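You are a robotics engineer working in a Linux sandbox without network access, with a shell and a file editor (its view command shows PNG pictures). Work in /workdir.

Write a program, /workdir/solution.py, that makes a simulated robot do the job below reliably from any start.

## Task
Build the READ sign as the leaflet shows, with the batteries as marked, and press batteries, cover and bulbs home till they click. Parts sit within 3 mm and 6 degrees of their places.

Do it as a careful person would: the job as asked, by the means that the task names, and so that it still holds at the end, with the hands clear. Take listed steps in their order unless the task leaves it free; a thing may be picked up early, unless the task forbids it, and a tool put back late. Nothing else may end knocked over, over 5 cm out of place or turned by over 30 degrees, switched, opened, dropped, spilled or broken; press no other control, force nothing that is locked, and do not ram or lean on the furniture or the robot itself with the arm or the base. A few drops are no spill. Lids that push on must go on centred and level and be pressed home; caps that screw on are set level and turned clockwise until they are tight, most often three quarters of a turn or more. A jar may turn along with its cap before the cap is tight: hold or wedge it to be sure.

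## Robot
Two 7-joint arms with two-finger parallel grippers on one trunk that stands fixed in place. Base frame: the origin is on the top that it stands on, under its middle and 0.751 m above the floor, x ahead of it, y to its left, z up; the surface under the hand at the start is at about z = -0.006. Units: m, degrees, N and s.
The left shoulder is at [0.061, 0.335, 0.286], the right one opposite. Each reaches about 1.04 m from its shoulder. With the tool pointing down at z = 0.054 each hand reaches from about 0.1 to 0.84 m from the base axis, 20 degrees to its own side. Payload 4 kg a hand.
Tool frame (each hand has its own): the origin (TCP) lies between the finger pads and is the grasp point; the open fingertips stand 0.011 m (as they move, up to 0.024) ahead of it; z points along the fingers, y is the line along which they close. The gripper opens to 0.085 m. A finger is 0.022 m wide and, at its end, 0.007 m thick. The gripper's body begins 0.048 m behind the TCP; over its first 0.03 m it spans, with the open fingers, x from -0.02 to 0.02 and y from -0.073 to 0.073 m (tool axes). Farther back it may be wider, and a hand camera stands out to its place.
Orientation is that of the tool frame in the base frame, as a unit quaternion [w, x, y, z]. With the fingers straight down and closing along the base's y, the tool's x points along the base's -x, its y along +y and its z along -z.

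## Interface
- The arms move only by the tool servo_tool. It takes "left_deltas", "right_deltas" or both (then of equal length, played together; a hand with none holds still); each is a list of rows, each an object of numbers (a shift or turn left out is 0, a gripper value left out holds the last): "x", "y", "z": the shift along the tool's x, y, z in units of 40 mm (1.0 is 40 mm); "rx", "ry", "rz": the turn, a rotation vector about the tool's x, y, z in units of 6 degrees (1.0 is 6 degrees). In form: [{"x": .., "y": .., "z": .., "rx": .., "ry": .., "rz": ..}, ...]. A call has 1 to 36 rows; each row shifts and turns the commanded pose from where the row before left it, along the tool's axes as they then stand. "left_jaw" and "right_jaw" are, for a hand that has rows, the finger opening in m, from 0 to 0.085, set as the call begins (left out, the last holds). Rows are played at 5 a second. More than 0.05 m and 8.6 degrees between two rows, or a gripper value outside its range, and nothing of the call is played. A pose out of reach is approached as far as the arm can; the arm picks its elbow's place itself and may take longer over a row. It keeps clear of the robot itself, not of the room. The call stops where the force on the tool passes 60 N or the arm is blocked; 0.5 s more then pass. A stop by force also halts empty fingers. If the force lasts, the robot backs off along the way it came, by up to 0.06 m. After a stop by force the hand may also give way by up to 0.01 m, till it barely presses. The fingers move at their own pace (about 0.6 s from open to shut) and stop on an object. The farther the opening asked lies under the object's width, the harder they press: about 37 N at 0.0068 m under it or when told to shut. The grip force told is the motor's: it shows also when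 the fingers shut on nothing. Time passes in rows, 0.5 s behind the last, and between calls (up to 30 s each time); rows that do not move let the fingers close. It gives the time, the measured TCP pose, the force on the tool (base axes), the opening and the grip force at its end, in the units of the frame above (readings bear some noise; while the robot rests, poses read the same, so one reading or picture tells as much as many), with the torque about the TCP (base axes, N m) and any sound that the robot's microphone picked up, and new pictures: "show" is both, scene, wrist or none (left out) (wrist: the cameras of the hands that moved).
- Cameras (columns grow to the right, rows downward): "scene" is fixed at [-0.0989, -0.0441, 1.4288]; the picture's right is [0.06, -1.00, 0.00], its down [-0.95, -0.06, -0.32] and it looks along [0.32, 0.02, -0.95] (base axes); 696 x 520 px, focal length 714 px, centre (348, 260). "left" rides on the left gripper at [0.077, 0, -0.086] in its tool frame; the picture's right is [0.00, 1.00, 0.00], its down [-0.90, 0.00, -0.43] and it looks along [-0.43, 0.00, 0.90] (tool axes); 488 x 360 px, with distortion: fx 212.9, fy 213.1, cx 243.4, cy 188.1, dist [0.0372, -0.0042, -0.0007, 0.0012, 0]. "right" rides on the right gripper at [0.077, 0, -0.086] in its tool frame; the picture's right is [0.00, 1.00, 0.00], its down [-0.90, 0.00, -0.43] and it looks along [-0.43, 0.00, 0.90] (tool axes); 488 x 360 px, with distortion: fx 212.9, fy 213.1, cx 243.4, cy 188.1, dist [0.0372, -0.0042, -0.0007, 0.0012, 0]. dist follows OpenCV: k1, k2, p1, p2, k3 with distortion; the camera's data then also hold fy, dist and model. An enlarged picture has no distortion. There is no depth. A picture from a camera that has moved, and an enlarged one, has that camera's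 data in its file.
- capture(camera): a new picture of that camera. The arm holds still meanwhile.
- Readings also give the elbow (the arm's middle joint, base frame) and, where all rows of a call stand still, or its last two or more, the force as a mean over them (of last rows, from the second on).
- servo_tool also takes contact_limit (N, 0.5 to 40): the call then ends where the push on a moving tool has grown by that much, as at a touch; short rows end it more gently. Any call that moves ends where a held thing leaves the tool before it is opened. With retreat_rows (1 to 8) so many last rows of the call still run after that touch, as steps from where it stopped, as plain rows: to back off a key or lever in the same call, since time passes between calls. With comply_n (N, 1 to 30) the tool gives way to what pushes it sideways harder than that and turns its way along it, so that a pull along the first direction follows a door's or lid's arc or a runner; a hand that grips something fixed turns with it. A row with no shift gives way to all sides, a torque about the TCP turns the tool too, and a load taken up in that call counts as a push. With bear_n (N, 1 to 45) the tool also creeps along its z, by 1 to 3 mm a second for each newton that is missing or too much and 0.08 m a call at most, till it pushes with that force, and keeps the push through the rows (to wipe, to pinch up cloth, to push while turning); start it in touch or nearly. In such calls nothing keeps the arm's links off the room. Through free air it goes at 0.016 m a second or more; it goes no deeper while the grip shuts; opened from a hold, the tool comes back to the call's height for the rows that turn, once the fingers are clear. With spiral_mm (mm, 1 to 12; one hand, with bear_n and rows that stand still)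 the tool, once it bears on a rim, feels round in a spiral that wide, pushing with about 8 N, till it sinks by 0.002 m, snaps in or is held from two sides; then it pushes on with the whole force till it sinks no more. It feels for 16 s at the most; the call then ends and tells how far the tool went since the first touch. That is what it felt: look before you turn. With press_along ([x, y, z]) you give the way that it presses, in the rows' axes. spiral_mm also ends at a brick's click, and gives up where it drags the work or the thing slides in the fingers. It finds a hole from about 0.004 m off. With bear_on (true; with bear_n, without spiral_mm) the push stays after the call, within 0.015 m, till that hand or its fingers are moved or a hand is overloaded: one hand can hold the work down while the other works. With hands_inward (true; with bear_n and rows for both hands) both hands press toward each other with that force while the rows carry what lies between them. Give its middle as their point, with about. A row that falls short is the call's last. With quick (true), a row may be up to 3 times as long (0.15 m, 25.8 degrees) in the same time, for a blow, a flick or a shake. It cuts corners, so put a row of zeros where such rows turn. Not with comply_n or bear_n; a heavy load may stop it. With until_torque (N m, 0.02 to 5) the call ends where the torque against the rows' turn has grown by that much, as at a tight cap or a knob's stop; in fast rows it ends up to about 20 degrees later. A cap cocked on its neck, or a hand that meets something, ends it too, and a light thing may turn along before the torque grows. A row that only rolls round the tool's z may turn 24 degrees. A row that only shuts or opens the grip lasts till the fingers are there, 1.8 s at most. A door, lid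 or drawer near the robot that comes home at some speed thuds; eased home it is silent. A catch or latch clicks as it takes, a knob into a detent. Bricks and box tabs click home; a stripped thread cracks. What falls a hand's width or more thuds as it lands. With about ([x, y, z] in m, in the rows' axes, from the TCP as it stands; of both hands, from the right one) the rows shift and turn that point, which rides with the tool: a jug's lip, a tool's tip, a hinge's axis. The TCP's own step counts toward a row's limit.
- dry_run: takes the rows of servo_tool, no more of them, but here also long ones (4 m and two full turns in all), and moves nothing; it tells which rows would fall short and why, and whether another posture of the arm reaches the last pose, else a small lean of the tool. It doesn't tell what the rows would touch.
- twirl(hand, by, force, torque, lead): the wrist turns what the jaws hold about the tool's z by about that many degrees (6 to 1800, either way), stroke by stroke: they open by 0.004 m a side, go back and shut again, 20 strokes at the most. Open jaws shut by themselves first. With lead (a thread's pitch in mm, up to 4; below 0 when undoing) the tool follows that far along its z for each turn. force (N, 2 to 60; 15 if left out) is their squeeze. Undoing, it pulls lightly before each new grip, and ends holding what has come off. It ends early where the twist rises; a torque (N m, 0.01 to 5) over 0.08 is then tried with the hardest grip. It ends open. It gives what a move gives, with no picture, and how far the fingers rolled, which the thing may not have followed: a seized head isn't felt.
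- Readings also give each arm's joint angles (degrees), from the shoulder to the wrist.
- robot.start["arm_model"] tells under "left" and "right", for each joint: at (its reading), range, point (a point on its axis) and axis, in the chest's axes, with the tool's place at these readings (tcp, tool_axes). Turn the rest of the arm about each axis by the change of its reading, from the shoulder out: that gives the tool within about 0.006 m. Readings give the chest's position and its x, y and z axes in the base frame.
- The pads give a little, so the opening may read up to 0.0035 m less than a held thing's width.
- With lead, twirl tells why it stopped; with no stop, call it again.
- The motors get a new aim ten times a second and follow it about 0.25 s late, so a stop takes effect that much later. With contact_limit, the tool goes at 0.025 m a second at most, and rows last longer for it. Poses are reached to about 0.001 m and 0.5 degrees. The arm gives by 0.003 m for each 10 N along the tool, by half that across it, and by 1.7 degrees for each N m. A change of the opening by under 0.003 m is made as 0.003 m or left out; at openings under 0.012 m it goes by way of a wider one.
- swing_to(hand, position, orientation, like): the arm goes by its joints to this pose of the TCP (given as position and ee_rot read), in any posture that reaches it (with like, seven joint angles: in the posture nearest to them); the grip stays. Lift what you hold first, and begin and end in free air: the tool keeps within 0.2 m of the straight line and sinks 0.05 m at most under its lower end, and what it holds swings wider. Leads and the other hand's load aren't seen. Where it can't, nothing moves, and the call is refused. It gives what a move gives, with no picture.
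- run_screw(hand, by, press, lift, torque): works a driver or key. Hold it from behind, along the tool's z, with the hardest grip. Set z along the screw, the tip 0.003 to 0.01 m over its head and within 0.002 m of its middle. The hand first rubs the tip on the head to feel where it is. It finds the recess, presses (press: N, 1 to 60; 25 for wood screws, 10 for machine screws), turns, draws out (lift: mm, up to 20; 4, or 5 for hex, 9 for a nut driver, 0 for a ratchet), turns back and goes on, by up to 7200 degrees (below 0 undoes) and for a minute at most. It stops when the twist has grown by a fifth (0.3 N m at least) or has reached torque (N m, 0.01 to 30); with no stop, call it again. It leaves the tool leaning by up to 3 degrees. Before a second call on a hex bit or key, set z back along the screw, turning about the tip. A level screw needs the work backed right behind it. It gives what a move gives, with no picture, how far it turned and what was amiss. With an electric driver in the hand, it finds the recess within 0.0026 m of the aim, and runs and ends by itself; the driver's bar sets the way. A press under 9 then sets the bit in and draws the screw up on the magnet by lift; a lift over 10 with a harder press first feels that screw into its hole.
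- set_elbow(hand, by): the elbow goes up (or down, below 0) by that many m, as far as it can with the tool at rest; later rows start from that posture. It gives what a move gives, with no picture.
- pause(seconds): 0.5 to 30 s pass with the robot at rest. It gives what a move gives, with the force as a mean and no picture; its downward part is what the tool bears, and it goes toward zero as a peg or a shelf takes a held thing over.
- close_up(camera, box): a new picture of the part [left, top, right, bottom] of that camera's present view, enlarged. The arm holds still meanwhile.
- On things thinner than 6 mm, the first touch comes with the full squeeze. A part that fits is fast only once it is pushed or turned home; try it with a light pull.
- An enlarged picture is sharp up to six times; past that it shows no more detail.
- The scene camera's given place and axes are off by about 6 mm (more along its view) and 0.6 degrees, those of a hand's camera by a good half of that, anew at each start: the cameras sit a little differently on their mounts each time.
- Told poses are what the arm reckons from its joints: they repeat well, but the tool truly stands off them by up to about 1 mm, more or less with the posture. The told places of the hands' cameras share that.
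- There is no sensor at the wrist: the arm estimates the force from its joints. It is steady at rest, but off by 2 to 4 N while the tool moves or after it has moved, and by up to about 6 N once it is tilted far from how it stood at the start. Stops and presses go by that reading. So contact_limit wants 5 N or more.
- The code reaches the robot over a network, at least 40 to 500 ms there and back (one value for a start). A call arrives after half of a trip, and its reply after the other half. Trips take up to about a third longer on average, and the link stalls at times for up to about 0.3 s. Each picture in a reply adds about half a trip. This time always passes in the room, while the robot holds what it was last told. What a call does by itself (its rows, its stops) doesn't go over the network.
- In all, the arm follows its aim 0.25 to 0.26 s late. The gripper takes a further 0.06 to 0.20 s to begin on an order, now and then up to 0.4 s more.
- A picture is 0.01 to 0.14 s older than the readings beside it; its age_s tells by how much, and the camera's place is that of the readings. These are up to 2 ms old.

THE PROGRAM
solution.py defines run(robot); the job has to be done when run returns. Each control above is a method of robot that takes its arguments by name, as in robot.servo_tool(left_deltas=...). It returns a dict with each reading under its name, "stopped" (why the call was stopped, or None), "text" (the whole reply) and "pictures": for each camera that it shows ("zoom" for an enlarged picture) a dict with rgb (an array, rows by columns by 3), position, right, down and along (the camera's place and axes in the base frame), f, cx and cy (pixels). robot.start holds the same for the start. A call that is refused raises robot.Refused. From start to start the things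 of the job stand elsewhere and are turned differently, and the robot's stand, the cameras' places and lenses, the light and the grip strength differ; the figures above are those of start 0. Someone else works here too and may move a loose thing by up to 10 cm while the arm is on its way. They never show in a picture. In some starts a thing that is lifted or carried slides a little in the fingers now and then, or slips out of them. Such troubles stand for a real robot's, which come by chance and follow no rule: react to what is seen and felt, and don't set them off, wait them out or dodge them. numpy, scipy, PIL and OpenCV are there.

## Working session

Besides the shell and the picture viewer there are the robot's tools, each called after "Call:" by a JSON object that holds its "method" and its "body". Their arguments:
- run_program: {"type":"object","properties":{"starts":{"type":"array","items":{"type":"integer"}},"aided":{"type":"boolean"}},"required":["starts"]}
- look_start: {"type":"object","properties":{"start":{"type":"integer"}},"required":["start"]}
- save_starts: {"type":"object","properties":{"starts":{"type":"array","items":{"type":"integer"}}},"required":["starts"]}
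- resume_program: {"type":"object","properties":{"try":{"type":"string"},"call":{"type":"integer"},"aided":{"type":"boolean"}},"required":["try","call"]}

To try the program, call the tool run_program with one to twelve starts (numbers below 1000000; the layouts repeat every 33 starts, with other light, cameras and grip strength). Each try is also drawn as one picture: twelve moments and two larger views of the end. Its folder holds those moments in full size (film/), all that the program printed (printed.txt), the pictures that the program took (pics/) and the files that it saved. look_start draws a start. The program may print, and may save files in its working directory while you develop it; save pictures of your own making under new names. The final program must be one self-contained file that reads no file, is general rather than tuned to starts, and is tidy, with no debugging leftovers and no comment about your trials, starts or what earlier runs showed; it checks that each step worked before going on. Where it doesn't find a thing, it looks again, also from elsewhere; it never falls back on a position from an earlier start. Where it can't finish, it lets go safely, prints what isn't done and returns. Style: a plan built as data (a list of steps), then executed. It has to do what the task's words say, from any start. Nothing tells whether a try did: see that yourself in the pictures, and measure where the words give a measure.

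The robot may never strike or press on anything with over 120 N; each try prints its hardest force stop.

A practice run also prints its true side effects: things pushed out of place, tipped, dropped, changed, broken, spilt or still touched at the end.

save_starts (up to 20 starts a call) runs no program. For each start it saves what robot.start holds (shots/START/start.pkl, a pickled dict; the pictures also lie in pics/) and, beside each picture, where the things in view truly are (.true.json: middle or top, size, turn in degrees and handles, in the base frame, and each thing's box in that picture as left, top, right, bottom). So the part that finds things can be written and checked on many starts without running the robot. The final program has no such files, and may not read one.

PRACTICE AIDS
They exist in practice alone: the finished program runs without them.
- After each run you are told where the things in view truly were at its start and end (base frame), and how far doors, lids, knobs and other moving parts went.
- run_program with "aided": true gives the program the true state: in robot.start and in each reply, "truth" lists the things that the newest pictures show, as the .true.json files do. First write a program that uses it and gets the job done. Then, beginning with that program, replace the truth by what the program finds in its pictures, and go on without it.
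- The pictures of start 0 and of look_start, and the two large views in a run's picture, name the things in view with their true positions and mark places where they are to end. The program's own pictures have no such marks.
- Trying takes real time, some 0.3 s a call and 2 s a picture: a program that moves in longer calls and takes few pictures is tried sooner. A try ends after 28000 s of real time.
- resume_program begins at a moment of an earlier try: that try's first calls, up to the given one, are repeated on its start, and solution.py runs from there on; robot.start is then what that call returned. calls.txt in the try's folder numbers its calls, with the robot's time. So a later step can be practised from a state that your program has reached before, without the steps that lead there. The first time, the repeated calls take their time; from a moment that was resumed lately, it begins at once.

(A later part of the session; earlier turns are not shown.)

```bash
cd /workdir && cat src/10_geometry.py src/20_arm.py src/40_vision.py
```

```text
"""Builds the READ sign: batteries, cover, letters and bulbs, in the leaflet's order.

Lengths are in m, angles in degrees, forces in N. A pose is a 4 x 4 matrix; most
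functions also take stacks of poses.
"""
import copy
import itertools
from contextlib import suppress
from dataclasses import dataclass, field, replace

import cv2
import numpy as np
from scipy import ndimage
from scipy.optimize import least_squares
from scipy.sparse.csgraph import dijkstra
from scipy.spatial.transform import Rotation

# ---------------------------------------------------------------- geometry

X, Y, Z = np.eye(3)
ORIGIN = np.zeros(3)
DOWN = np.diag([1.0, -1.0, -1.0])  # fingers down, hand camera toward +x


def norm(v):
    return np.linalg.norm(v, axis=-1)


def unit(v):
    return v / np.maximum(norm(v), 1e-12)[..., None]


def dot(a, b):
    return np.sum(a * b, axis=-1)


def heading(v):
    return np.degrees(np.arctan2(v[..., 1], v[..., 0]))


def angle_between(a, b):
    return np.degrees(np.arccos(np.clip(dot(unit(a), unit(b)), -1, 1)))


def rotation(vector):
    """Rotation matrices of rotation vectors."""
    vector = np.asarray(vector, float)
    flat = Rotation.from_rotvec(vector.reshape(-1, 3), degrees=True).as_matrix()
    return flat.reshape(vector.shape + (3,))


def rotation_vector(matrix):
    return Rotation.from_matrix(matrix).as_rotvec(degrees=True)


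def turn(axis, degrees):
    return rotation(np.asarray(degrees, float)[..., None] * axis)


def shortest_turn(a, b):
    """The least rotation that takes direction a to direction b."""
    return turn(unit(np.cross(a, b)), angle_between(a, b))


def pose(position=ORIGIN, axes=np.eye(3)):
    position = np.asarray(position, float)
    out = np.zeros(np.broadcast_shapes(position.shape[:-1], axes.shape[:-2]) + (4, 4))
    out[..., :3, :3], out[..., :3, 3], out[..., 3, 3] = axes, position, 1
    return out


def place_of(frame):
    return frame[..., :3, 3]


def axes_of(frame):
    return frame[..., :3, :3]


def inverse(frame):
    back = np.swapaxes(axes_of(frame), -1, -2)
    return pose(-(back @ place_of(frame)[..., None])[..., 0], back)


def apply(frame, points):
    """Points (n, 3) given in a frame, as seen from outside it."""
    return points @ np.swapaxes(axes_of(frame), -1, -2) + place_of(frame)[..., None, :]


def at(frame, point):
    return axes_of(frame) @ np.asarray(point, float) + place_of(frame)


def shifted(frame, by):
    return pose(place_of(frame) + by, axes_of(frame))


def nudged(frame, change):
    """A frame moved by a shift and a rotation vector along its own axes."""
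    return frame @ pose(change[:3], rotation(change[3:6]))


def slid(frame, change):
    """A frame moved along its x and y and turned about its z."""
    return frame @ pose([change[0], change[1], 0], turn(Z, change[2]))


def gap(a, b):
    """Distance and angle between two poses."""
    step = inverse(a) @ b
    return norm(place_of(step)), norm(rotation_vector(axes_of(step)))


def combinations(*choices):
    """One column for each list of choices, with a row for each way to combine them."""
    return np.array(list(itertools.product(*choices)), float).T


def circle(radius, count=32):
    return turn(Z, np.arange(count) * 360 / count) @ (radius * X)


def sphere(radius, count):
    """Points spread evenly over a ball."""
    height = np.linspace(-1, 1, count)[:, None]
    return radius * (height * Z + np.sqrt(1 - height ** 2) * (turn(Z, 137.508 * np.arange(count)) @ X))


@dataclass
class Solid:
    """A box with rounded edges; a flat one is a capsule or a ball."""
    frame: np.ndarray
    half: np.ndarray
    radius: float = 0.0

    @classmethod
    def box(cls, low, high, radius=0.0):
        low, high = np.array(low, float), np.array(high, float)
        return cls(pose((low + high) / 2), (high - low) / 2 - radius, radius)

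    @classmethod
    def rod(cls, a, b, radius):
        a, b = np.array(a, float), np.array(b, float)
        return cls(pose((a + b) / 2, shortest_turn(Z, b - a)), Z * norm(b - a) / 2, radius)

    def within(self, frame):
        return replace(self, frame=frame @ self.frame)

    def grown(self, by):
        return replace(self, radius=self.radius + by)

    def beyond_faces(self, local):
        return np.abs(local) - self.half

    def distance(self, points):
        out = self.beyond_faces((points - place_of(self.frame)) @ axes_of(self.frame))
        return norm(np.maximum(out, 0)) + np.minimum(out.max(-1), 0) - self.radius


class Cylinder(Solid):
    """The cylinder along z that fills the box."""

    def beyond_faces(self, local):
        return np.stack([norm(local[..., :2]), np.abs(local[..., 2])], -1) - self.half[1:]


def balls_in(low, high, radius):
    """Rows of (x, y, z, radius) that fill a box."""
    spans = []
    for a, b in zip(np.minimum(low, high) + radius, np.maximum(low, high) - radius):
        count = int(np.ceil((b - a) / (1.7 * radius) - 1e-6)) + 1
        spans.append(np.linspace(a, b, count) if count > 1 else [(a + b) / 2])
    return combinations(*spans, [radius]).T


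def moved_balls(frame, balls):
    centres = apply(frame, balls[:, :3])
    return np.concatenate([centres, np.broadcast_to(balls[:, 3:], centres.shape[:-1] + (1,))], -1)


def clearances(balls, solids, cap=0.06):
    """How far each ball is from the nearest solid, up to cap."""
    flat = balls.reshape(-1, 4)
    room = np.full(len(flat), cap)
    columns = np.ascontiguousarray(flat.T)
    low = (columns[:3] - columns[3]).min(1, initial=np.inf)
    high = (columns[:3] + columns[3]).max(1, initial=-np.inf)
    for solid in solids:
        reach = np.abs(axes_of(solid.frame)) @ solid.half + solid.radius + cap
        if np.any((place_of(solid.frame) - reach > high) | (place_of(solid.frame) + reach < low)):
            continue
        near = np.ones(len(flat), bool)
        for column, middle, span in zip(columns, place_of(solid.frame), reach):
            near &= np.abs(column - middle) < span + columns[3]
        close = flat[near]
        room[near] = np.minimum(room[near], solid.distance(close[:, :3]) - close[:, 3])
    return room.reshape(balls.shape[:-1])


def clearance(balls, solids, cap=0.06):
    return clearances(balls, solids, cap).min(-1)


# ---------------------------------------------------------------- the robot's build

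HANDS = ("left", "right")
OTHER = {"left": "right", "right": "left"}
WIDEST_JAW = 0.085
CAMERA_MAST = [Solid.rod([0, 0, 0.1], [-0.24, 0, 1.0], 0.025),
               Solid.box([-0.12, -0.03, 0.06], [0.085, 0.03, 0.125]),
               Solid.box([-0.065, -0.065, -0.05], [0.065, 0.065, 0.08], 0.03)]
BEHIND_MAST = Solid.box([-1, -0.02, -0.3], [0, 0.02, 1]).within(pose([0, 0, 0.1], turn(Y, -15)))


def fingertip(jaw):
    """How far the fingertips stand ahead of the TCP at this opening."""
    return np.sqrt(0.0571 ** 2 - (jaw / 2 - 0.0052) ** 2) - 0.0324


def finger_balls(jaw):
    """The two pads and their backs, in the tool frame."""
    inner, tip = jaw / 2, fingertip(jaw)
    one = np.vstack([
        balls_in([-0.0113, inner, tip - 0.003], [0.0113, inner + 0.0075, tip + 0.0003], 0.0019),
        balls_in([-0.011, inner, tip - 0.037], [0.011, inner + 0.0075, tip - 0.002], 0.00375),
        balls_in([-0.0075, inner + 0.005, tip - 0.04], [0.0075, inner + 0.0142, tip - 0.004], 0.0046)])
    return np.vstack([one, one * [1, -1, 1, 1]])


def gripper_balls(jaw):
    """Knuckles, palm, cameras and wrist, in the tool frame."""
    inner, tip = jaw / 2, fingertip(jaw)
    link = np.linspace([0.006, inner + 0.025, tip - 0.05, 0.009],
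                       [0.006, min(0.061, 0.052 + inner / 2), -0.062 - 0.55 * inner, 0.01], 5)
    one = np.vstack([
        balls_in([-0.02, inner, tip - 0.051], [0.02, inner + 0.016, tip - 0.036], 0.008),
        balls_in([-0.02, 0.6 * inner, tip - 0.07], [0.02, 0.6 * inner + 0.02, tip - 0.05], 0.01),
        link, link * [-1, 1, 1, 1]])
    return np.vstack([
        one, one * [1, -1, 1, 1],
        balls_in([-0.021, -0.044, -0.11], [0.021, 0.044, -0.048], 0.021),
        balls_in([-0.058, -0.02, -0.121], [-0.03, 0.02, -0.079], 0.012),
        balls_in([0.03, -0.048, -0.172], [0.083, 0.048, -0.138], 0.017),
        balls_in([-0.042, -0.042, -0.3], [0.042, 0.042, -0.085], 0.042),
        [[0.081, 0, -0.099, 0.021], [0.052, 0, -0.115, 0.012]]])


def hand_balls(jaw):
    return np.vstack([finger_balls(jaw), gripper_balls(jaw)])


def finger_solids(jaw):
    """What of a hand can hide things from a camera, in the tool frame."""
    inner, tip = jaw / 2, fingertip(jaw)
    one = [Solid.box([-0.011, inner, tip - 0.038], [0.011, inner + 0.0075, tip]),
           Solid.box([-0.0075, inner, tip - 0.04], [0.0075, inner + 0.014, tip - 0.004]),
           Solid.box([-0.02, inner, tip - 0.1], [0.02, inner + 0.034, tip - 0.037], 0.006),
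           Solid.rod([0, inner + 0.025, tip - 0.052], [0, 0.057, -0.062 - 0.55 * inner], 0.014)]
    return one + [solid.within(pose(axes=turn(Z, 180))) for solid in one]


class Arm:
    """Kinematics of one arm, in the base frame."""

    def __init__(self, model, chest):
        self.known = np.array(model["at"])
        self.limits = np.array(model["range"]).T
        self.points = apply(chest, np.array(model["point"]))
        self.axes = unit(np.array(model["axis"]) @ axes_of(chest).T)
        self.tool = chest @ pose(model["tcp"], rotation(rotation_vector(np.array(model["tool_axes"]).T)))
        points, axes, tool = self.forward(np.zeros(7))
        self.shoulder = np.r_[points[0, :2], points[1, 2]]
        self.lengths = np.diff([points[1, 2], points[3, 2], points[5, 2], tool[2, 3]])
        self.signs = np.sign(axes.sum(-1))
        self.upright_axes = axes_of(tool)

    def forward(self, joints):
        """Each joint's place and axis, and the tool's pose."""
        chain, points, axes = pose(np.zeros(joints.shape[:-1] + (3,))), [], []
        for i, (point, axis) in enumerate(zip(self.points, self.axes)):
            points.append(at(chain, point))
            axes.append(axes_of(chain) @ axis)
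            swing = turn(axis, joints[..., i] - self.known[i])
            chain = chain @ pose(point - swing @ point, swing)
        return np.stack(points, -2), np.stack(axes, -2), chain @ self.tool

    def follow(self, joints, target, steps=4):
        """The joint angles near the given ones that reach the target, and whether they do."""
        for step in range(steps + 1):
            points, axes, tool = self.forward(joints)
            twist = np.cross(axes_of(tool), axes_of(target), axis=-2).sum(-1) / 2
            miss = np.concatenate([place_of(target) - place_of(tool), 0.3 * twist], -1)
            if step < steps:
                slope = np.concatenate([np.cross(axes, place_of(tool)[..., None, :] - points), 0.3 * axes], -1)
                damped = np.swapaxes(slope, -1, -2) @ slope + 1e-4 * np.eye(6)
                joints = joints + np.degrees(slope @ np.linalg.solve(damped, miss[..., None]))[..., 0]
        return joints, norm(miss) < 0.001

    def postures(self, targets, swivels):
        """Joint angles (target, swivel, 7) with the elbow swung so far from its highest place."""
        upper, fore, hand = self.lengths
        targets = targets[:, None]
        reach = place_of(targets) - hand * targets[..., :3, 2] - self.shoulder
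        span, out = np.clip(norm(reach), 0.15, upper + fore - 0.002), unit(reach)
        hinge = (turn(out, swivels) @ unit(np.cross(Z, out))[..., None])[..., 0]
        lift = np.degrees(np.arccos((upper ** 2 + span ** 2 - fore ** 2) / (2 * upper * span)))
        bend = np.degrees(np.arccos((span ** 2 - upper ** 2 - fore ** 2) / (2 * upper * fore)))
        along = (turn(hinge, -lift) @ out[..., None])[..., 0]
        shoulder = np.stack([np.cross(hinge, along), hinge, along], -1)
        wrist = np.swapaxes(shoulder @ turn(Y, bend), -1, -2) @ axes_of(targets) @ self.upright_axes.T
        joints = np.stack([*self.ball_joint(shoulder), bend + 0 * swivels, *self.ball_joint(wrist)], -1)
        twisted = np.abs(joints[..., 2]) > 90
        joints[twisted, :3] = (joints[twisted, :3] * [1, -1, 1] + [0, 180, 0]) % 360 - 180
        return self.follow(joints * self.signs, targets, 2)

    @staticmethod
    def ball_joint(axes):
        return heading(axes[..., 2]), angle_between(axes[..., 2], Z), heading(axes[..., 2, :] * [-1, 1, 1])

    def slack(self, joints):
        """How far each joint is from its nearer limit."""
        return np.minimum(joints - self.limits[0], self.limits[1] - joints)

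    def link_balls(self, points):
        """The elbow and the forearm."""
        shares = np.linspace(0, 1, 7)[:, None]
        centres = points[..., 3:4, :] * (1 - shares) + points[..., 5:6, :] * shares
        return np.concatenate([centres, np.full(centres.shape[:-1] + (1,), 0.056)], -1)

    def foot(self):
        x, y, z = self.shoulder
        return [Solid.rod([x, y, 0], [x, y, 0.15], 0.049), Solid.rod([x, y, 0.22], [x, y, z], 0.068),
                Solid.box([x - 0.056, y - 0.056, -0.02], [x + 0.056, y + 0.056, 0.003])]

    def solids(self, joints):
        """The arm and its hand without the fingers."""
        points, _, tool = self.forward(joints)
        return [Solid.rod(points[1], points[3], 0.062), Solid.rod(points[3], points[5], 0.056),
                Solid.rod(points[5], at(tool, -0.12 * Z), 0.045),
                Solid.box([-0.06, -0.05, -0.175], [0.1, 0.05, -0.075], 0.02).within(tool),
                Solid.box([-0.02, -0.043, -0.1], [0.02, 0.043, -0.048], 0.015).within(tool)]


# ---------------------------------------------------------------- pictures

# Hue, hue tolerance and least saturation of the kit's colours under white light.
COLOURS = {"pink": (338, 17, 0.22), "yellow": (51, 9.5, 0.46), "teal": (180, 18, 0.33),
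           "purple": (276, 19, 0.25), "green": (132, 24, 0.3), "red": (5, 13, 0.55), "wood": (33, 11, 0.2)}


def ramp(value, low, high):
    return np.clip((value - low) / (high - low), 0, 1)


def hue_saturation_value(rgb):
    return np.moveaxis(cv2.cvtColor(np.float32(rgb), cv2.COLOR_RGB2HSV), -1, 0)


def likeness(rgb, colour):
    """How much each pixel has this colour, from 0 to 1; for "dark" a measure without scale."""
    if colour == "dark":
        return -np.log(rgb[..., 2] + 0.04)
    hue, saturation, value = hue_saturation_value(rgb)
    middle, tolerance, least = COLOURS[colour]
    off = np.abs((hue - middle + 180) % 360 - 180)
    return (ramp(off, 1.25 * tolerance, 0.75 * tolerance) * ramp(saturation, least - 0.06, least + 0.06)
            * ramp(value, 0.03, 0.08))


@dataclass
class Crease:
    """A sharp edge that shows within an outline while the camera sees all of these faces."""
    start: np.ndarray
    end: np.ndarray
    faces: tuple


@dataclass
class Piece:
    """A convex piece of a thing, in one colour (None for bare metal or wood)."""
    points: np.ndarray
    colour: str
    back_only: bool = False
    creases: list = field(default_factory=list)

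    @classmethod
    def box(cls, low, high, colour):
        return cls(combinations(*zip(low, high)).T, colour)

    @classmethod
    def turned(cls, profile, colour):
        """A round piece, from pairs of radius and z in mm."""
        return cls(np.vstack([circle(radius) + z * Z for radius, z in profile]) / 1000, colour)


def far_to_near(pieces, seen_at):
    """The pieces that show, in the order of painting. They are listed from +z to -z."""
    if dot(place_of(seen_at), seen_at[:3, 2]) > 0:
        return pieces
    return [piece for piece in pieces[::-1] if not piece.back_only]


def paint(canvas, pixels, value):
    cv2.fillConvexPoly(canvas, cv2.convexHull(np.int32(16 * pixels.clip(-2e3, 2e3))), value, shift=4)


def in_sight(eyes, points, solids, margin=0.001):
    """Whether the lines from the points to the eyes pass all solids."""
    shares = np.linspace(0.08, 0.95, 36)[:, None] ** 2
    line = points[..., None, :] + (eyes - points)[..., None, :] * shares
    balls = np.concatenate([line, np.zeros(line.shape[:-1] + (1,))], -1)
    return clearance(balls, solids, abs(margin) + 0.001) > margin


@dataclass(eq=False)
class View:
    """A picture without distortion, from a hand's camera."""
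    hand: str
    rgb: np.ndarray
    focus: float
    centre: np.ndarray
    camera: np.ndarray
    screens: list
    masks: dict = field(default_factory=dict)

    def pixels(self, points):
        """Columns and rows of points in the camera's frame."""
        return self.focus * points[..., :2] / np.maximum(points[..., 2:], 1e-3) + self.centre

    def project(self, points):
        return self.pixels((points - place_of(self.camera)) @ axes_of(self.camera))

    def shows(self, pixels, border=0):
        return np.all((pixels > border) & (pixels < np.array(self.rgb.shape[1::-1]) - 1 - border), -1)

    def colours_at(self, pixels):
        return cv2.remap(self.rgb, np.float32(pixels), None, cv2.INTER_CUBIC,
                         borderMode=cv2.BORDER_REPLICATE).clip(0)

    def rays(self, pixels):
        flat = (pixels - self.centre) / self.focus
        return unit(np.concatenate([flat, np.ones(flat.shape[:-1] + (1,))], -1) @ axes_of(self.camera).T)

    def kernel(self, length):
        """A square of pixels that is about this long on the bench."""
        return np.ones([int(length * self.focus / max(self.camera[2, 3], 0.12)) | 1] * 2, np.uint8)

    def mask(self, colour):
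        """How much each pixel has this colour, from 0 to 1."""
        if colour not in self.masks:
            rgb = cv2.GaussianBlur(self.rgb, (0, 0), 0.7)
            if colour == "dark":
                _, saturation, value = hue_saturation_value(rgb)
                around = cv2.morphologyEx(value.copy(), cv2.MORPH_CLOSE, self.kernel(0.07))
                self.masks[colour] = (ramp(value / around.clip(0.15, 0.55), 0.88, 0.6)
                                      * ramp(saturation * value, 0.12, 0.08))
            else:
                self.masks[colour] = cv2.morphologyEx(likeness(rgb, colour), cv2.MORPH_CLOSE, self.kernel(0.005))
        return self.masks[colour]

    def outline(self, pieces, seen_at):
        """Points round the pieces (in their own frame), outward directions in the picture, colours."""
        hulls, rims = [], []
        for piece in far_to_near(pieces, seen_at):
            flat = self.pixels(apply(seen_at, piece.points))
            order = cv2.convexHull(np.float32(flat), returnPoints=False)[:, 0]
            loop = np.r_[order, order[0]]
            sides = np.diff(flat[loop], axis=0)
            outward = unit(sides[:, ::-1] * [1, -1])
            hulls.append((outward, dot(outward, flat[order])))
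            walked = np.r_[0, np.cumsum(norm(sides))]
            count = int(np.clip(walked[-1] / 5, 12, 90))
            stations = (np.arange(count) + 0.5) * walked[-1] / count
            side = np.clip(np.searchsorted(walked, stations) - 1, 0, len(sides) - 1)
            share = ((stations - walked[side]) / np.maximum(norm(sides[side]), 1e-9))[:, None]
            points = piece.points[loop[side]] * (1 - share) + piece.points[loop[side + 1]] * share
            rims.append((points, outward[side], piece.colour))
        for i, (points, outward, colour) in enumerate(rims):
            flat = self.pixels(apply(seen_at, points))
            free = self.shows(flat, 4)
            for normals, offsets in hulls[:i]:
                free &= ((flat + 2 * outward) @ normals.T - offsets).max(1) > 1
            for normals, offsets in hulls[i + 1:]:
                free &= (flat @ normals.T - offsets).max(1) > 1
            if free.any():
                yield points[free], outward[free], colour
        eye = place_of(inverse(seen_at))
        for crease in (crease for piece in pieces for crease in piece.creases):
            if all(angle_between(eye - crease.start, face) < 82 for face in crease.faces):
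                run = np.diff(self.pixels(apply(seen_at, np.array([crease.start, crease.end]))), axis=0)
                points = np.linspace(crease.start, crease.end, int(np.clip(norm(run[0]) / 8, 4, 36)))[1:-1]
                points = points[self.shows(self.pixels(apply(seen_at, points)), 4)]
                yield points, unit(run[:, ::-1] * [1, -1]).repeat(len(points), 0), None

    def edges(self, pieces, seen_at, reach, screens):
        """Model points, edge pixels found within reach of them, directions; and the share found."""
        found, wanted = [np.zeros((0, 7))], 0
        for points, outward, colour in self.outline(pieces, seen_at):
            clear = in_sight(place_of(self.camera), apply(self.camera @ seen_at, points), screens)
            if not clear.any():
                continue
            points, outward = points[clear], outward[clear]
            local = apply(seen_at, points)
            span = max(2.0, reach * self.focus / local[:, 2].mean())
            steps = np.arange(-span - 3, span + 3.01, 0.5)
            middle = self.pixels(local)
            line = middle[:, None] + steps[:, None] * outward[:, None]
            strip = np.mean([self.colours_at(line + aside * outward[:, None, ::-1] * [1, -1])
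                             for aside in (-1.5, 0, 1.5)], 0)
            slope = 2 * norm(ndimage.gaussian_filter1d(strip, 1.6, axis=1, order=1))
            drop = np.ones_like(slope)
            if colour:
                inside = ndimage.uniform_filter1d(likeness(strip, colour), 3, axis=1)
                drop = np.roll(inside, 5, 1) - np.roll(inside, -5, 1)
            peak = (slope >= np.roll(slope, 1, 1)) & (slope > np.roll(slope, -1, 1)) & (np.abs(steps) <= span)
            merit = peak * (drop > 0.15) * (slope > 0.012) * drop * np.sqrt(slope) * np.exp(-(steps / span) ** 2)
            best, rows = merit.argmax(1), np.arange(len(points))
            before, top, after = (slope[rows, best + k] for k in (-1, 0, 1))
            offset = steps[best] + 0.25 * (after - before) / np.maximum(2 * top - before - after, 1e-9)
            found.append(np.hstack([points, middle + offset[:, None] * outward, outward])[merit.max(1) > 0])
            wanted += len(points)
        return np.vstack(found), wanted

    def misses(self, edges, seen_at):
        """By how many pixels the model's points miss their edges."""
        return dot(self.pixels(apply(seen_at, edges[:, :3])) - edges[:, 3:5], edges[:, 5:])


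def fit_outlines(sightings, seen_at, spread, reaches):
    """Adjust unknowns, each expected within its spread of 0, till outlines lie on edges.

    sightings lists (view, pieces, screens); seen_at(unknowns) gives, for each, the pieces'
    pose in that camera's frame. Returns the unknowns and, for each outline, the numbers of
    its points that lie on an edge and that should.
    """
    count = len(spread)
    scaled = np.zeros(count + len(sightings))  # the last ones: how much blur has fattened each outline
    for reach in reaches:
        matches = [view.edges(pieces, frame, reach, screens)
                   for (view, pieces, screens), frame in zip(sightings, seen_at(scaled[:count] * spread))]

        def misses(guess):
            return [view.misses(edges, frame) + 0.3 * fat for (view, _, _), (edges, _), frame, fat
                    in zip(sightings, matches, seen_at(guess[:count] * spread), guess[count:])]

        softness = max(0.6, 500 * reach)

        def cost(guess):
            miss = np.concatenate(misses(guess)) / softness
            return np.r_[np.sign(miss) * np.sqrt(np.log1p(miss ** 2)), guess]

        scaled = least_squares(cost, scaled, max_nfev=15, ftol=1e-4).x
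    hits = [np.sum(np.abs(miss) < max(1.0, 0.0004 * view.focus / frame[2, 3]))
            for miss, (view, _, _), frame in zip(misses(scaled), sightings, seen_at(scaled[:count] * spread))]
    return scaled[:count] * spread, np.array(hits), np.array([wanted for _, wanted in matches])
```

```bash
cd /workdir && cat src/45_kit.py src/46_parts.py src/47_finding.py src/48_plan.py
```

```text
# ---------------------------------------------------------------- the kit and its workbench
# All in the sign's frame: origin on the mat under the middle of the sign's base,
# x toward its back, y toward the first letter.

DECK = 0.028  # height of the base's top
TABLE = -0.007
MAT_LOW, MAT_HIGH = np.array([-0.095, -0.43]), np.array([0.205, 0.43])
SOCKETS = [np.array([-0.052, y, DECK]) for y in np.linspace(0.14, -0.14, 8)]
SLOTS = [np.array([0, y, DECK]) for y in np.linspace(0.12, -0.12, 4)]
CRADLES = [np.array([0.05, y, DECK]) for y in (0.032, -0.032)]
LABELS = [np.array([0.024, y, DECK + 0.0004]) for y in (0.033, -0.031)]
SLOT_HALF, LABEL_HALF = np.array([0.0094, 0.0324, 0]), np.array([0.0073, 0.0248, 0])
DECK_MARKS = ([Piece(circle(0.0091) + socket, "dark") for socket in SOCKETS]
              + [Piece.box(slot - SLOT_HALF, slot + SLOT_HALF, "dark") for slot in SLOTS]
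              + [Piece.box(label - LABEL_HALF, label + LABEL_HALF, "dark") for label in LABELS])
DECK_CORNERS = combinations([-0.075, 0.075], [-0.17, 0.17], [DECK + 0.002]).T

SIGN_COLOURS = ([Piece(circle(0.009) + socket, "yellow") for socket in SOCKETS]
                + [Piece.box(label - LABEL_HALF, label + LABEL_HALF, "green") for label in LABELS])
BASE = Solid.box([-0.075, -0.17, -0.01], [0.075, 0.17, DECK])
CRADLE_WALLS = [Solid.box([0.0398, low, 0.02], [0.0602, high, 0.039])
                for low, high in ((-0.0605, -0.047), (-0.017, 0.017), (0.047, 0.0605))]
SWITCH = Solid.box([0.043, -0.137, 0.02], [0.065, -0.101, 0.039])
SIGN_SOLIDS = [BASE, *CRADLE_WALLS, SWITCH]

FLOORS = [Solid.box([-0.6, -1, -0.1], [0.8, 1, TABLE]), Solid.box([*MAT_LOW, -0.05], [*MAT_HIGH, 0])]
BULB_RACK = Solid.box([-0.055, 0.206, -0.01], [0.065, 0.4, 0.012])
BATTERY_RESTS = [Solid.box([0.128, y - 0.003, -0.01], [0.15, y + 0.003, 0.011]) for y in (0.027, 0.063, 0.112, 0.148)]
LETTER_STANDS = [Solid.box([x - 0.013, y - 0.036, -0.01], [x + 0.013, y + 0.036, 0.008])
                 for x in (-0.02, 0.085) for y in (-0.245, -0.345)]
SHELF = [Solid.box([0.235, -0.468, 0.107], [0.6, 0.468, 0.215]),
         Solid.box([0.231, -0.468, -0.01], [0.6, -0.442, 0.2]), Solid.box([0.231, 0.442, -0.01], [0.6, 0.468, 0.2]),
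         Solid.box([0, -0.35, 0], [0.2, 0.35, 0.32]).within(pose([0.24, 0, 0.21], turn(Y, 25)))]
CLOTH = Solid.box([-0.09, 0.476, -0.08], [0.16, 0.75, 0.09], 0.04)
FURNITURE = [*FLOORS, BULB_RACK, *BATTERY_RESTS, *LETTER_STANDS, *SHELF, CLOTH]
WORK_AREA = Solid.box([-0.36, -0.75, -0.01], [0.36, 0.7, 0.11])


# ---------------------------------------------------------------- the parts

@dataclass
class Pinch:
    """A place where a part can be held between the pads, in the part's frame."""
    centre: np.ndarray
    across: np.ndarray
    width: float
    cost: float = 0.0


@dataclass(eq=False)
class Kind:
    """A kind of part."""
    name: str
    pieces: list  # what it looks like
    solids: list  # what room it takes
    pinches: list
    spins: np.ndarray  # turns about its z that change nothing
    rests: list  # its axes in the ways it can lie, each with how unhandy that way is
    entry: float  # how deep it goes into its seat
    engaged: float  # this near to home, the seat guides it
    askew: float  # by this much it may seem turned in its seat
    clicks: bool

    def __post_init__(self):
        self.colours = list(dict.fromkeys(piece.colour for piece in self.pieces if piece.colour))
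        self.points = np.vstack([piece.points for piece in self.pieces])
        self.radius = norm(self.points).max()
        self.is_round = len(self.spins) > 2
        balls = balls_in(self.points.min(0), self.points.max(0), 0.005)
        self.balls = balls[clearances(balls, self.solids) < -0.004]

    def nearest_alike(self, frame, near):
        """Of the poses that look like this one, the one turned least from another."""
        if self.is_round:
            return pose(place_of(frame), shortest_turn(near[:3, 2], frame[:3, 2]) @ axes_of(near))
        return min(frame @ pose(axes=turn(Z, self.spins)), key=lambda alike: gap(alike, near)[1])


ALL_ROUND = np.arange(0, 360, 15.0)


def battery_kind():
    """Origin in its middle, z toward the plus pole."""
    return Kind("battery",
                [Piece.turned([(6.9, 23.55), (6.9, 10.8)], "red"), Piece.turned([(6.9, 10.8), (6.9, -24.95)], "green")],
                [Cylinder.box([-0.007, -0.007, -0.025], [0.007, 0.007, 0.025])],
                [Pinch(ORIGIN, Z, 0.05, 1.0)] + [Pinch(spot, Z, 0.05, 7.0) for spot in circle(0.004, 8)]
                + [Pinch(z * Z, turn(Z, spin) @ Y, 0.014, 60 * abs(z))
                   for z in (0, -0.016, 0.016) for spin in ALL_ROUND[:12]],
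                ALL_ROUND, [(turn(Y, 90), 0)], entry=0.011, engaged=0.0082, askew=8, clicks=True)


def cover_kind():
    """Origin in its middle, y along it, open toward -z."""
    half = np.array([0.0145, 0.0645, 0.01])
    inside = half - [0.003, 0.003, 0]

    def crease(size, a, b, faces):
        return Crease(size * (a + b - np.cross(a, b)), size * (a + b + np.cross(a, b)), faces)

    creases = ([crease(half, a, b, (a, b)) for a, b in itertools.combinations([X, Y, Z, -X, -Y, -Z], 2) if a @ b == 0]
               + [crease(inside, -Z, side, (-Z,)) for side in (X, Y, -X, -Y)])
    return Kind("cover", [replace(Piece.box(-half, half, "dark"), creases=creases)], [Solid.box(-half, half)],
                [Pinch(y * Y, across, 2 * half @ across, cost + 30 * abs(y))
                 for y in (0, -0.022, 0.022, -0.045, 0.045) for across, cost in ((X, 0), (Z, 1))],
                np.array([0, 180]), [(np.eye(3), 0), (turn(X, 90), 14), (turn(Y, 90), 28), (turn(Y, 180), 28)],
                entry=0.011, engaged=0.006, askew=7, clicks=True)


def bulb_kind(colour):
    """Origin in the middle of the globe, z away from the stem."""
    return Kind(f"{colour} bulb",
                [Piece.turned([(0, 12.1), (3.5, 11.8), (8, 9.5), (11.2, 5), (12, 0), (11.2, -5), (8, -10)], colour),
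                 Piece.turned([(8, -10), (7.5, -13)], colour),
                 Piece.turned([(5.9, -13), (5.9, -24.5), (4.3, -26)], None)],
                [Solid(pose(), ORIGIN, 0.012), Cylinder.box([-0.007, -0.007, -0.026], [0.007, 0.007, 0])],
                [Pinch(ORIGIN, turn(Z, spin) @ turn(X, skew) @ Y, 0.024, (skew / 40) ** 2)
                 for skew in (0, -13, 13, -26, 26) for spin in ALL_ROUND[:12]]
                + [Pinch(-0.007 * Z, across, 0.038, 6.0) for across in unit(Z + circle(0.25, 4))],
                ALL_ROUND, [(turn(Y, 75), 0), (np.eye(3), np.inf)],
                entry=0.012, engaged=0.007, askew=45, clicks=True)


def bar(left, right, bottom, top):
    return [(left, bottom), (right, bottom), (right, top), (left, top)]


def bowl(centre, outer, inner, count):
    """The right half of an oval ring, as so many convex strokes."""
    arcs = [(turn(Z, np.linspace(i, i + 1, 6) * 180 / count - 90) @ X)[:, :2] for i in range(count)]
    return [centre + np.vstack([arc * outer, arc[[0, -1]] * inner]) for arc in arcs]


def letter_kind(letter, colour, strokes, widest=None):
    """Origin in its middle, x to the right, y up, z out of its face; the back is bare wood.

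    Strokes are in mm from the middle of its foot; widest is a height where its flanks are parallel.
    """
    def in_frame(corners):
        return np.c_[np.array(corners) - [0, 47], np.zeros(len(corners))] / 1000

    face, top = 0.009 * Z, np.array([-0.001, 0.035, 0])
    flats = [in_frame(stroke) for stroke in [bar(-32, 32, 0, 14), *strokes]]
    body, foot, sole = np.vstack(flats[1:]), in_frame(bar(-32, 32, 1.2, 14)), in_frame([(-30.8, 0), (30.8, 0)])
    left, right = body[:, 0].min(), body[:, 0].max()
    spots = [top, *in_frame([(-22, 10), (22, 10)]), *(flat.mean(0) for flat in flats[1:])]
    pinches = [Pinch(spot, Z, 0.018, 30 * norm(spot - top)) for spot in spots] + [Pinch(-0.037 * Y, X, 0.064, 3)]
    if widest:
        pinches.append(Pinch(in_frame([(500 * (left + right), widest)])[0], X, right - left, 2))
    return Kind(f"letter {letter}",
                [Piece(np.vstack([foot + face, foot - face, sole + 0.87 * face, sole - 0.87 * face]), colour)]
                + [Piece(np.vstack([flat + face, flat - face]), colour) for flat in flats[1:]]
                + [Piece(flat - face, None, back_only=True) for flat in flats[1:]],
                [Solid.box(flat.min(0) - face, flat.max(0) + face) for flat in (flats[0], body)],
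                pinches, np.array([0]),
                [(turn(X, 90), 0), (np.eye(3), 14), (turn(X, 180), 14)]
                + [(turn(X, 90) @ turn(Z, roll), np.inf) for roll in (90, 180, 270)],
                entry=0.012, engaged=0.007, askew=5, clicks=False)


BATTERY, COVER = battery_kind(), cover_kind()
BULBS = {colour: bulb_kind(colour) for colour in ("pink", "yellow", "teal", "purple")}
LETTERS = {
    "R": letter_kind("R", "pink", [bar(-31, -14, 14, 94), bar(-14, 4, 78.7, 94), bar(-14, 4, 44, 59.3),
                                   *bowl((4, 69), 25, (8, 9.7), 4), [(-3.8, 44), (14.4, 47), (31, 14), (11.7, 14)]], 69),
    "E": letter_kind("E", "yellow", [bar(-29, -14, 14, 94), bar(-14, 26.8, 77, 94), bar(-14, 19, 46, 62),
                                     bar(-14, 26.8, 14, 31)], 85),
    "A": letter_kind("A", "teal", [[(-31, 14), (-14, 14), (6.2, 94), (-10, 94)],
                                   [(31, 14), (14, 14), (-6.2, 94), (10, 94)], bar(-11, 11, 28.8, 44.1)]),
    "D": letter_kind("D", "purple", [bar(-31, -14, 14, 94), bar(-14, -6, 77, 94), bar(-14, -6, 14, 31),
                                     *bowl((-6, 54), (37, 40), (20.3, 23.3), 6)], 54)}


# ---------------------------------------------------------------- finding parts in pictures

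class Patch:
    """The surroundings of a place in one view, small, to try a part's silhouette against."""
    SIZE = 192
    FRINGE = np.ones((33, 33), np.uint8)

    def __init__(self, view, kind, centre, screens):
        self.view, self.kind, eye = view, kind, place_of(view.camera)
        camera = pose(eye, shortest_turn(view.camera[:3, 2], centre - eye) @ axes_of(view.camera))
        self.from_base = inverse(camera)
        half = 1.15 * kind.radius + 0.012
        self.focus = (self.SIZE - 1) / 2 / half * norm(centre - eye)
        across = np.linspace(-half, half, self.SIZE)
        points = apply(camera, np.stack(np.broadcast_arrays(across, across[:, None], norm(centre - eye)), -1))
        self.pixels = np.float32(view.project(points))
        self.masks = [cv2.remap(view.mask(colour), self.pixels, None, cv2.INTER_LINEAR) for colour in kind.colours]
        coarse = points[2::4, 2::4] - eye
        coarse *= np.minimum(1, (centre[2] + 0.004 - eye[2]) / np.minimum(coarse[..., 2:], -1e-6)).clip(0.5)
        clear = in_sight(eye, eye + coarse, screens + view.screens, 0)
        self.seen = np.uint8(view.shows(self.pixels) & clear.repeat(4, 0).repeat(4, 1))
        self.share_seen = self.seen[np.hypot(across, across[:, None]) < kind.radius].mean()
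        self.coloured = np.sum(self.masks, 0) * self.seen

    def painted(self, frame, number):
        """The part's silhouette, filled with a number for each piece."""
        seen_at, canvas = self.from_base @ frame, np.zeros_like(self.seen)
        for piece in far_to_near(self.kind.pieces, seen_at):
            local = piece.points @ seen_at[:3, :3].T + seen_at[:3, 3]
            paint(canvas, self.focus * local[:, :2] / local[:, 2:] + (self.SIZE - 1) / 2, number(piece))
        return canvas

    def overlap(self, frame):
        """The areas that the silhouette and the colours near it have in common, and in all."""
        canvas = self.painted(frame, lambda piece: [None, *self.kind.colours].index(piece.colour))
        fringe = (cv2.dilate(canvas, self.FRINGE) > 0) & (canvas == 0)
        canvas *= self.seen
        common = sum(mask[canvas == i + 1].sum() for i, mask in enumerate(self.masks))
        return common, np.count_nonzero(canvas) + self.coloured[fringe].sum()

    def bare_wood(self, frame):
        """Where the part's bare back should show: the area that looks like wood, less the area that doesn't."""
        back = self.painted(frame, lambda piece: int(piece.back_only)) * self.seen
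        return np.sum(back * (2 * likeness(self.view.colours_at(self.pixels), "wood") - 1))


def match(patches, frame):
    """How well a pose explains the patches, from 0 to 1."""
    common, total = np.sum([patch.overlap(frame) for patch in patches], 0)
    return common / (total + 60)


def climb(patches, frame, steps):
    """The best matching pose nearby, by ever smaller trial steps; and its match."""
    kind, best = patches[0].kind, match(patches, frame)
    moves = np.diag([kind.radius] * 3 + [80] * 3)[:5 if kind.is_round else 6]
    for step, tried in [(steps[-1] / 2, moves[:3])] + [(step, moves) for step in steps]:
        for _ in range(6):
            before = best
            for move in np.vstack([tried, -tried]):
                trial = nudged(frame, step * move)
                if (score := match(patches, trial)) > best:
                    frame, best = trial, score
            if best < before + 0.002:
                break
    return frame, best


def distinct(kind, found, count, angle):
    """The best of a list of (pose, match) that are turned this far from each other."""
    chosen = []
    for frame, score in sorted(found, key=lambda pair: -pair[1]):
        if all(gap(kind.nearest_alike(frame, other), other)[1] > angle for other, _ in chosen):
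            chosen.append((frame, score))
            if len(chosen) == count:
                break
    return chosen


def search_poses(patches, centre, orientations):
    """Well matching poses near a place, starting from these orientations; each with its match."""
    kind = patches[0].kind
    starts = distinct(kind, [(frame, match(patches, frame)) for frame in pose(centre, orientations)], 8, 35)
    rough = distinct(kind, [climb(patches, frame, (0.2, 0.1)) for frame, _ in starts], 4, 15)
    return [climb(patches, frame, (0.05, 0.025)) for frame, _ in rough]


def resting_orientations(kind):
    return np.vstack([turn(Z, ALL_ROUND) @ axes for axes, _ in kind.rests])


def all_orientations(kind):
    spins = turn(Z, np.arange(0, 360 / len(kind.spins), 24))
    return (shortest_turn(Z, sphere(1, 110)[1:])[:, None] @ spins).reshape(-1, 3, 3)


def blob_rays(view, kind, known):
    """Directions in which a view shows a kind's colours, other than on the known (pieces, pose)."""
    mask = np.uint8(sum(view.mask(colour) for colour in kind.colours) > 0.5)
    taken = np.zeros_like(mask)
    for pieces, frame in known:
        for piece in pieces:
            local = apply(inverse(view.camera) @ frame, piece.points)
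            if piece.colour in kind.colours and local[:, 2].min() > 0.02:
                paint(taken, view.pixels(local), 1)
    mask[cv2.dilate(taken, view.kernel(0.003)) > 0] = 0
    mask = cv2.morphologyEx(mask, cv2.MORPH_OPEN, view.kernel(0.006))
    _, _, stats, middles = cv2.connectedComponentsWithStats(mask)
    large = stats[1:, cv2.CC_STAT_AREA] > view.kernel(0.3 * kind.radius).size
    return view.rays(middles[1:][large])


def crossings(views, kind, known):
    """Places where two views agree on a blob of a kind's colours, the surest first."""
    rays = [(place_of(view.camera), ray) for view in views for ray in blob_rays(view, kind, known)]
    found = []
    for (eye, ray), (other_eye, other_ray) in itertools.combinations(rays, 2):
        if norm(eye - other_eye) > 0.03 and angle_between(ray, other_ray) > 8:
            reach = np.linalg.lstsq(np.c_[ray, -other_ray], other_eye - eye, rcond=None)[0]
            a, b = eye + reach[0] * ray, other_eye + reach[1] * other_ray
            if reach.min() > 0.08 and norm(a - b) < 0.3 * kind.radius:
                found.append((norm(a - b), (a + b) / 2))
    return [place for _, place in sorted(found, key=lambda crossing: crossing[0])]


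@dataclass
class Fit:
    """A thing's exact pose, with the numbers of its outline's points that lie on an edge and that should."""
    pose: np.ndarray
    hits: np.ndarray
    wanted: np.ndarray

    @property
    def share(self):
        return self.hits.sum() / max(self.wanted.sum(), 20)

    @property
    def support(self):
        return self.hits.sum() - 0.6 * self.wanted.sum()


CAMERA_SPREAD = [0.0004] * 3  # how far a camera may be from its told place
SLIDE_SPREAD = [0.003, 0.003, 1]


def part_spread(kind):
    return [0.005, 0.005, 0.005, 10, 10, 1e-6 if kind.is_round else 10]


def fit_part(views, kind, frame, screens, reaches=(0.004, 0.0025, 0.0015, 0.001)):
    """A part's pose from its outline in two or more views."""
    from_base = inverse(np.array([view.camera for view in views]))
    change, hits, wanted = fit_outlines(
        [(view, kind.pieces, screens + view.screens) for view in views],
        lambda x: shifted(from_base @ nudged(frame, x), x[6:].reshape(-1, 3)),
        np.array(part_spread(kind) + CAMERA_SPREAD * len(views)), reaches)
    return Fit(nudged(frame, change), hits, wanted)


def fit_held(close, wide, kind, tool, expected, sign, screens):
    """Fits of a held part and of the sign, from a close and a wide view of each station; the holding hand's first."""
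    pads, count = tool @ pose(0.015 * Z), len(close)
    skew = 3 if kind.is_round else 0.3
    spread = np.r_[0.003, 0.0001, 0.003, skew, 6, skew, SLIDE_SPREAD, 0.001,
                   [0.0001] * 3, CAMERA_SPREAD * (count - 1)]
    from_base = inverse(np.array([view.camera for view in close + wide]))
    patches = [Patch(view, kind, place_of(expected), screens) for view in close]
    results = []
    for start in (expected, climb(patches, expected, (0.1, 0.05, 0.025))[0]):
        held = inverse(pads) @ start
        own = [solid.within(start).grown(0.001) for solid in kind.solids]

        def seen_at(x):
            frames = np.repeat([nudged(pads, x) @ held, shifted(slid(sign, x[6:]), x[9] * Z)], count, 0)
            return shifted(from_base @ frames, np.tile(x[10:].reshape(count, 3), (2, 1)))

        change, hits, wanted = fit_outlines(
            [(view, kind.pieces, screens + view.screens) for view in close]
            + [(view, DECK_MARKS, screens + own + view.screens) for view in wide],
            seen_at, spread, (0.005, 0.003, 0.002, 0.0012, 0.0008))
        results.append((Fit(nudged(pads, change) @ held, hits[:count], wanted[:count]),
                        Fit(slid(sign, change[6:]), hits[count:], wanted[count:])))
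    as_expected, after_sliding = results
    return after_sliding if after_sliding[0].support > as_expected[0].support + 8 else as_expected


# ---------------------------------------------------------------- the plan

@dataclass(eq=False)
class Seat:
    """Where a part of this kind belongs, in the sign's frame."""
    kind: Kind
    pose: np.ndarray


def battery_seats():
    """The labels have both plus poles toward the last letter."""
    return [Seat(BATTERY, pose(cradle + 0.007 * Z, turn(X, 90))) for cradle in CRADLES]


def letter_seats(letters):
    return [Seat(LETTERS[letter], pose(slot + 0.035 * Z, turn(Z, -90) @ turn(X, 90)))
            for letter, slot in zip("READ", SLOTS) if letter in letters]


def bulb_seats(*colours):
    return [Seat(BULBS[colour], pose(socket + 0.014 * Z))
            for colour, socket in zip(np.repeat(list(BULBS), 2), SOCKETS) if colour in colours]


# The leaflet's steps; within a step the order is free.
PLAN = [battery_seats(),
        [Seat(COVER, pose([0.05, 0, DECK + 0.01]))],
        letter_seats("RE"),
        letter_seats("AD"),
        bulb_seats("pink", "yellow"),
        bulb_seats("teal", "purple")]
```

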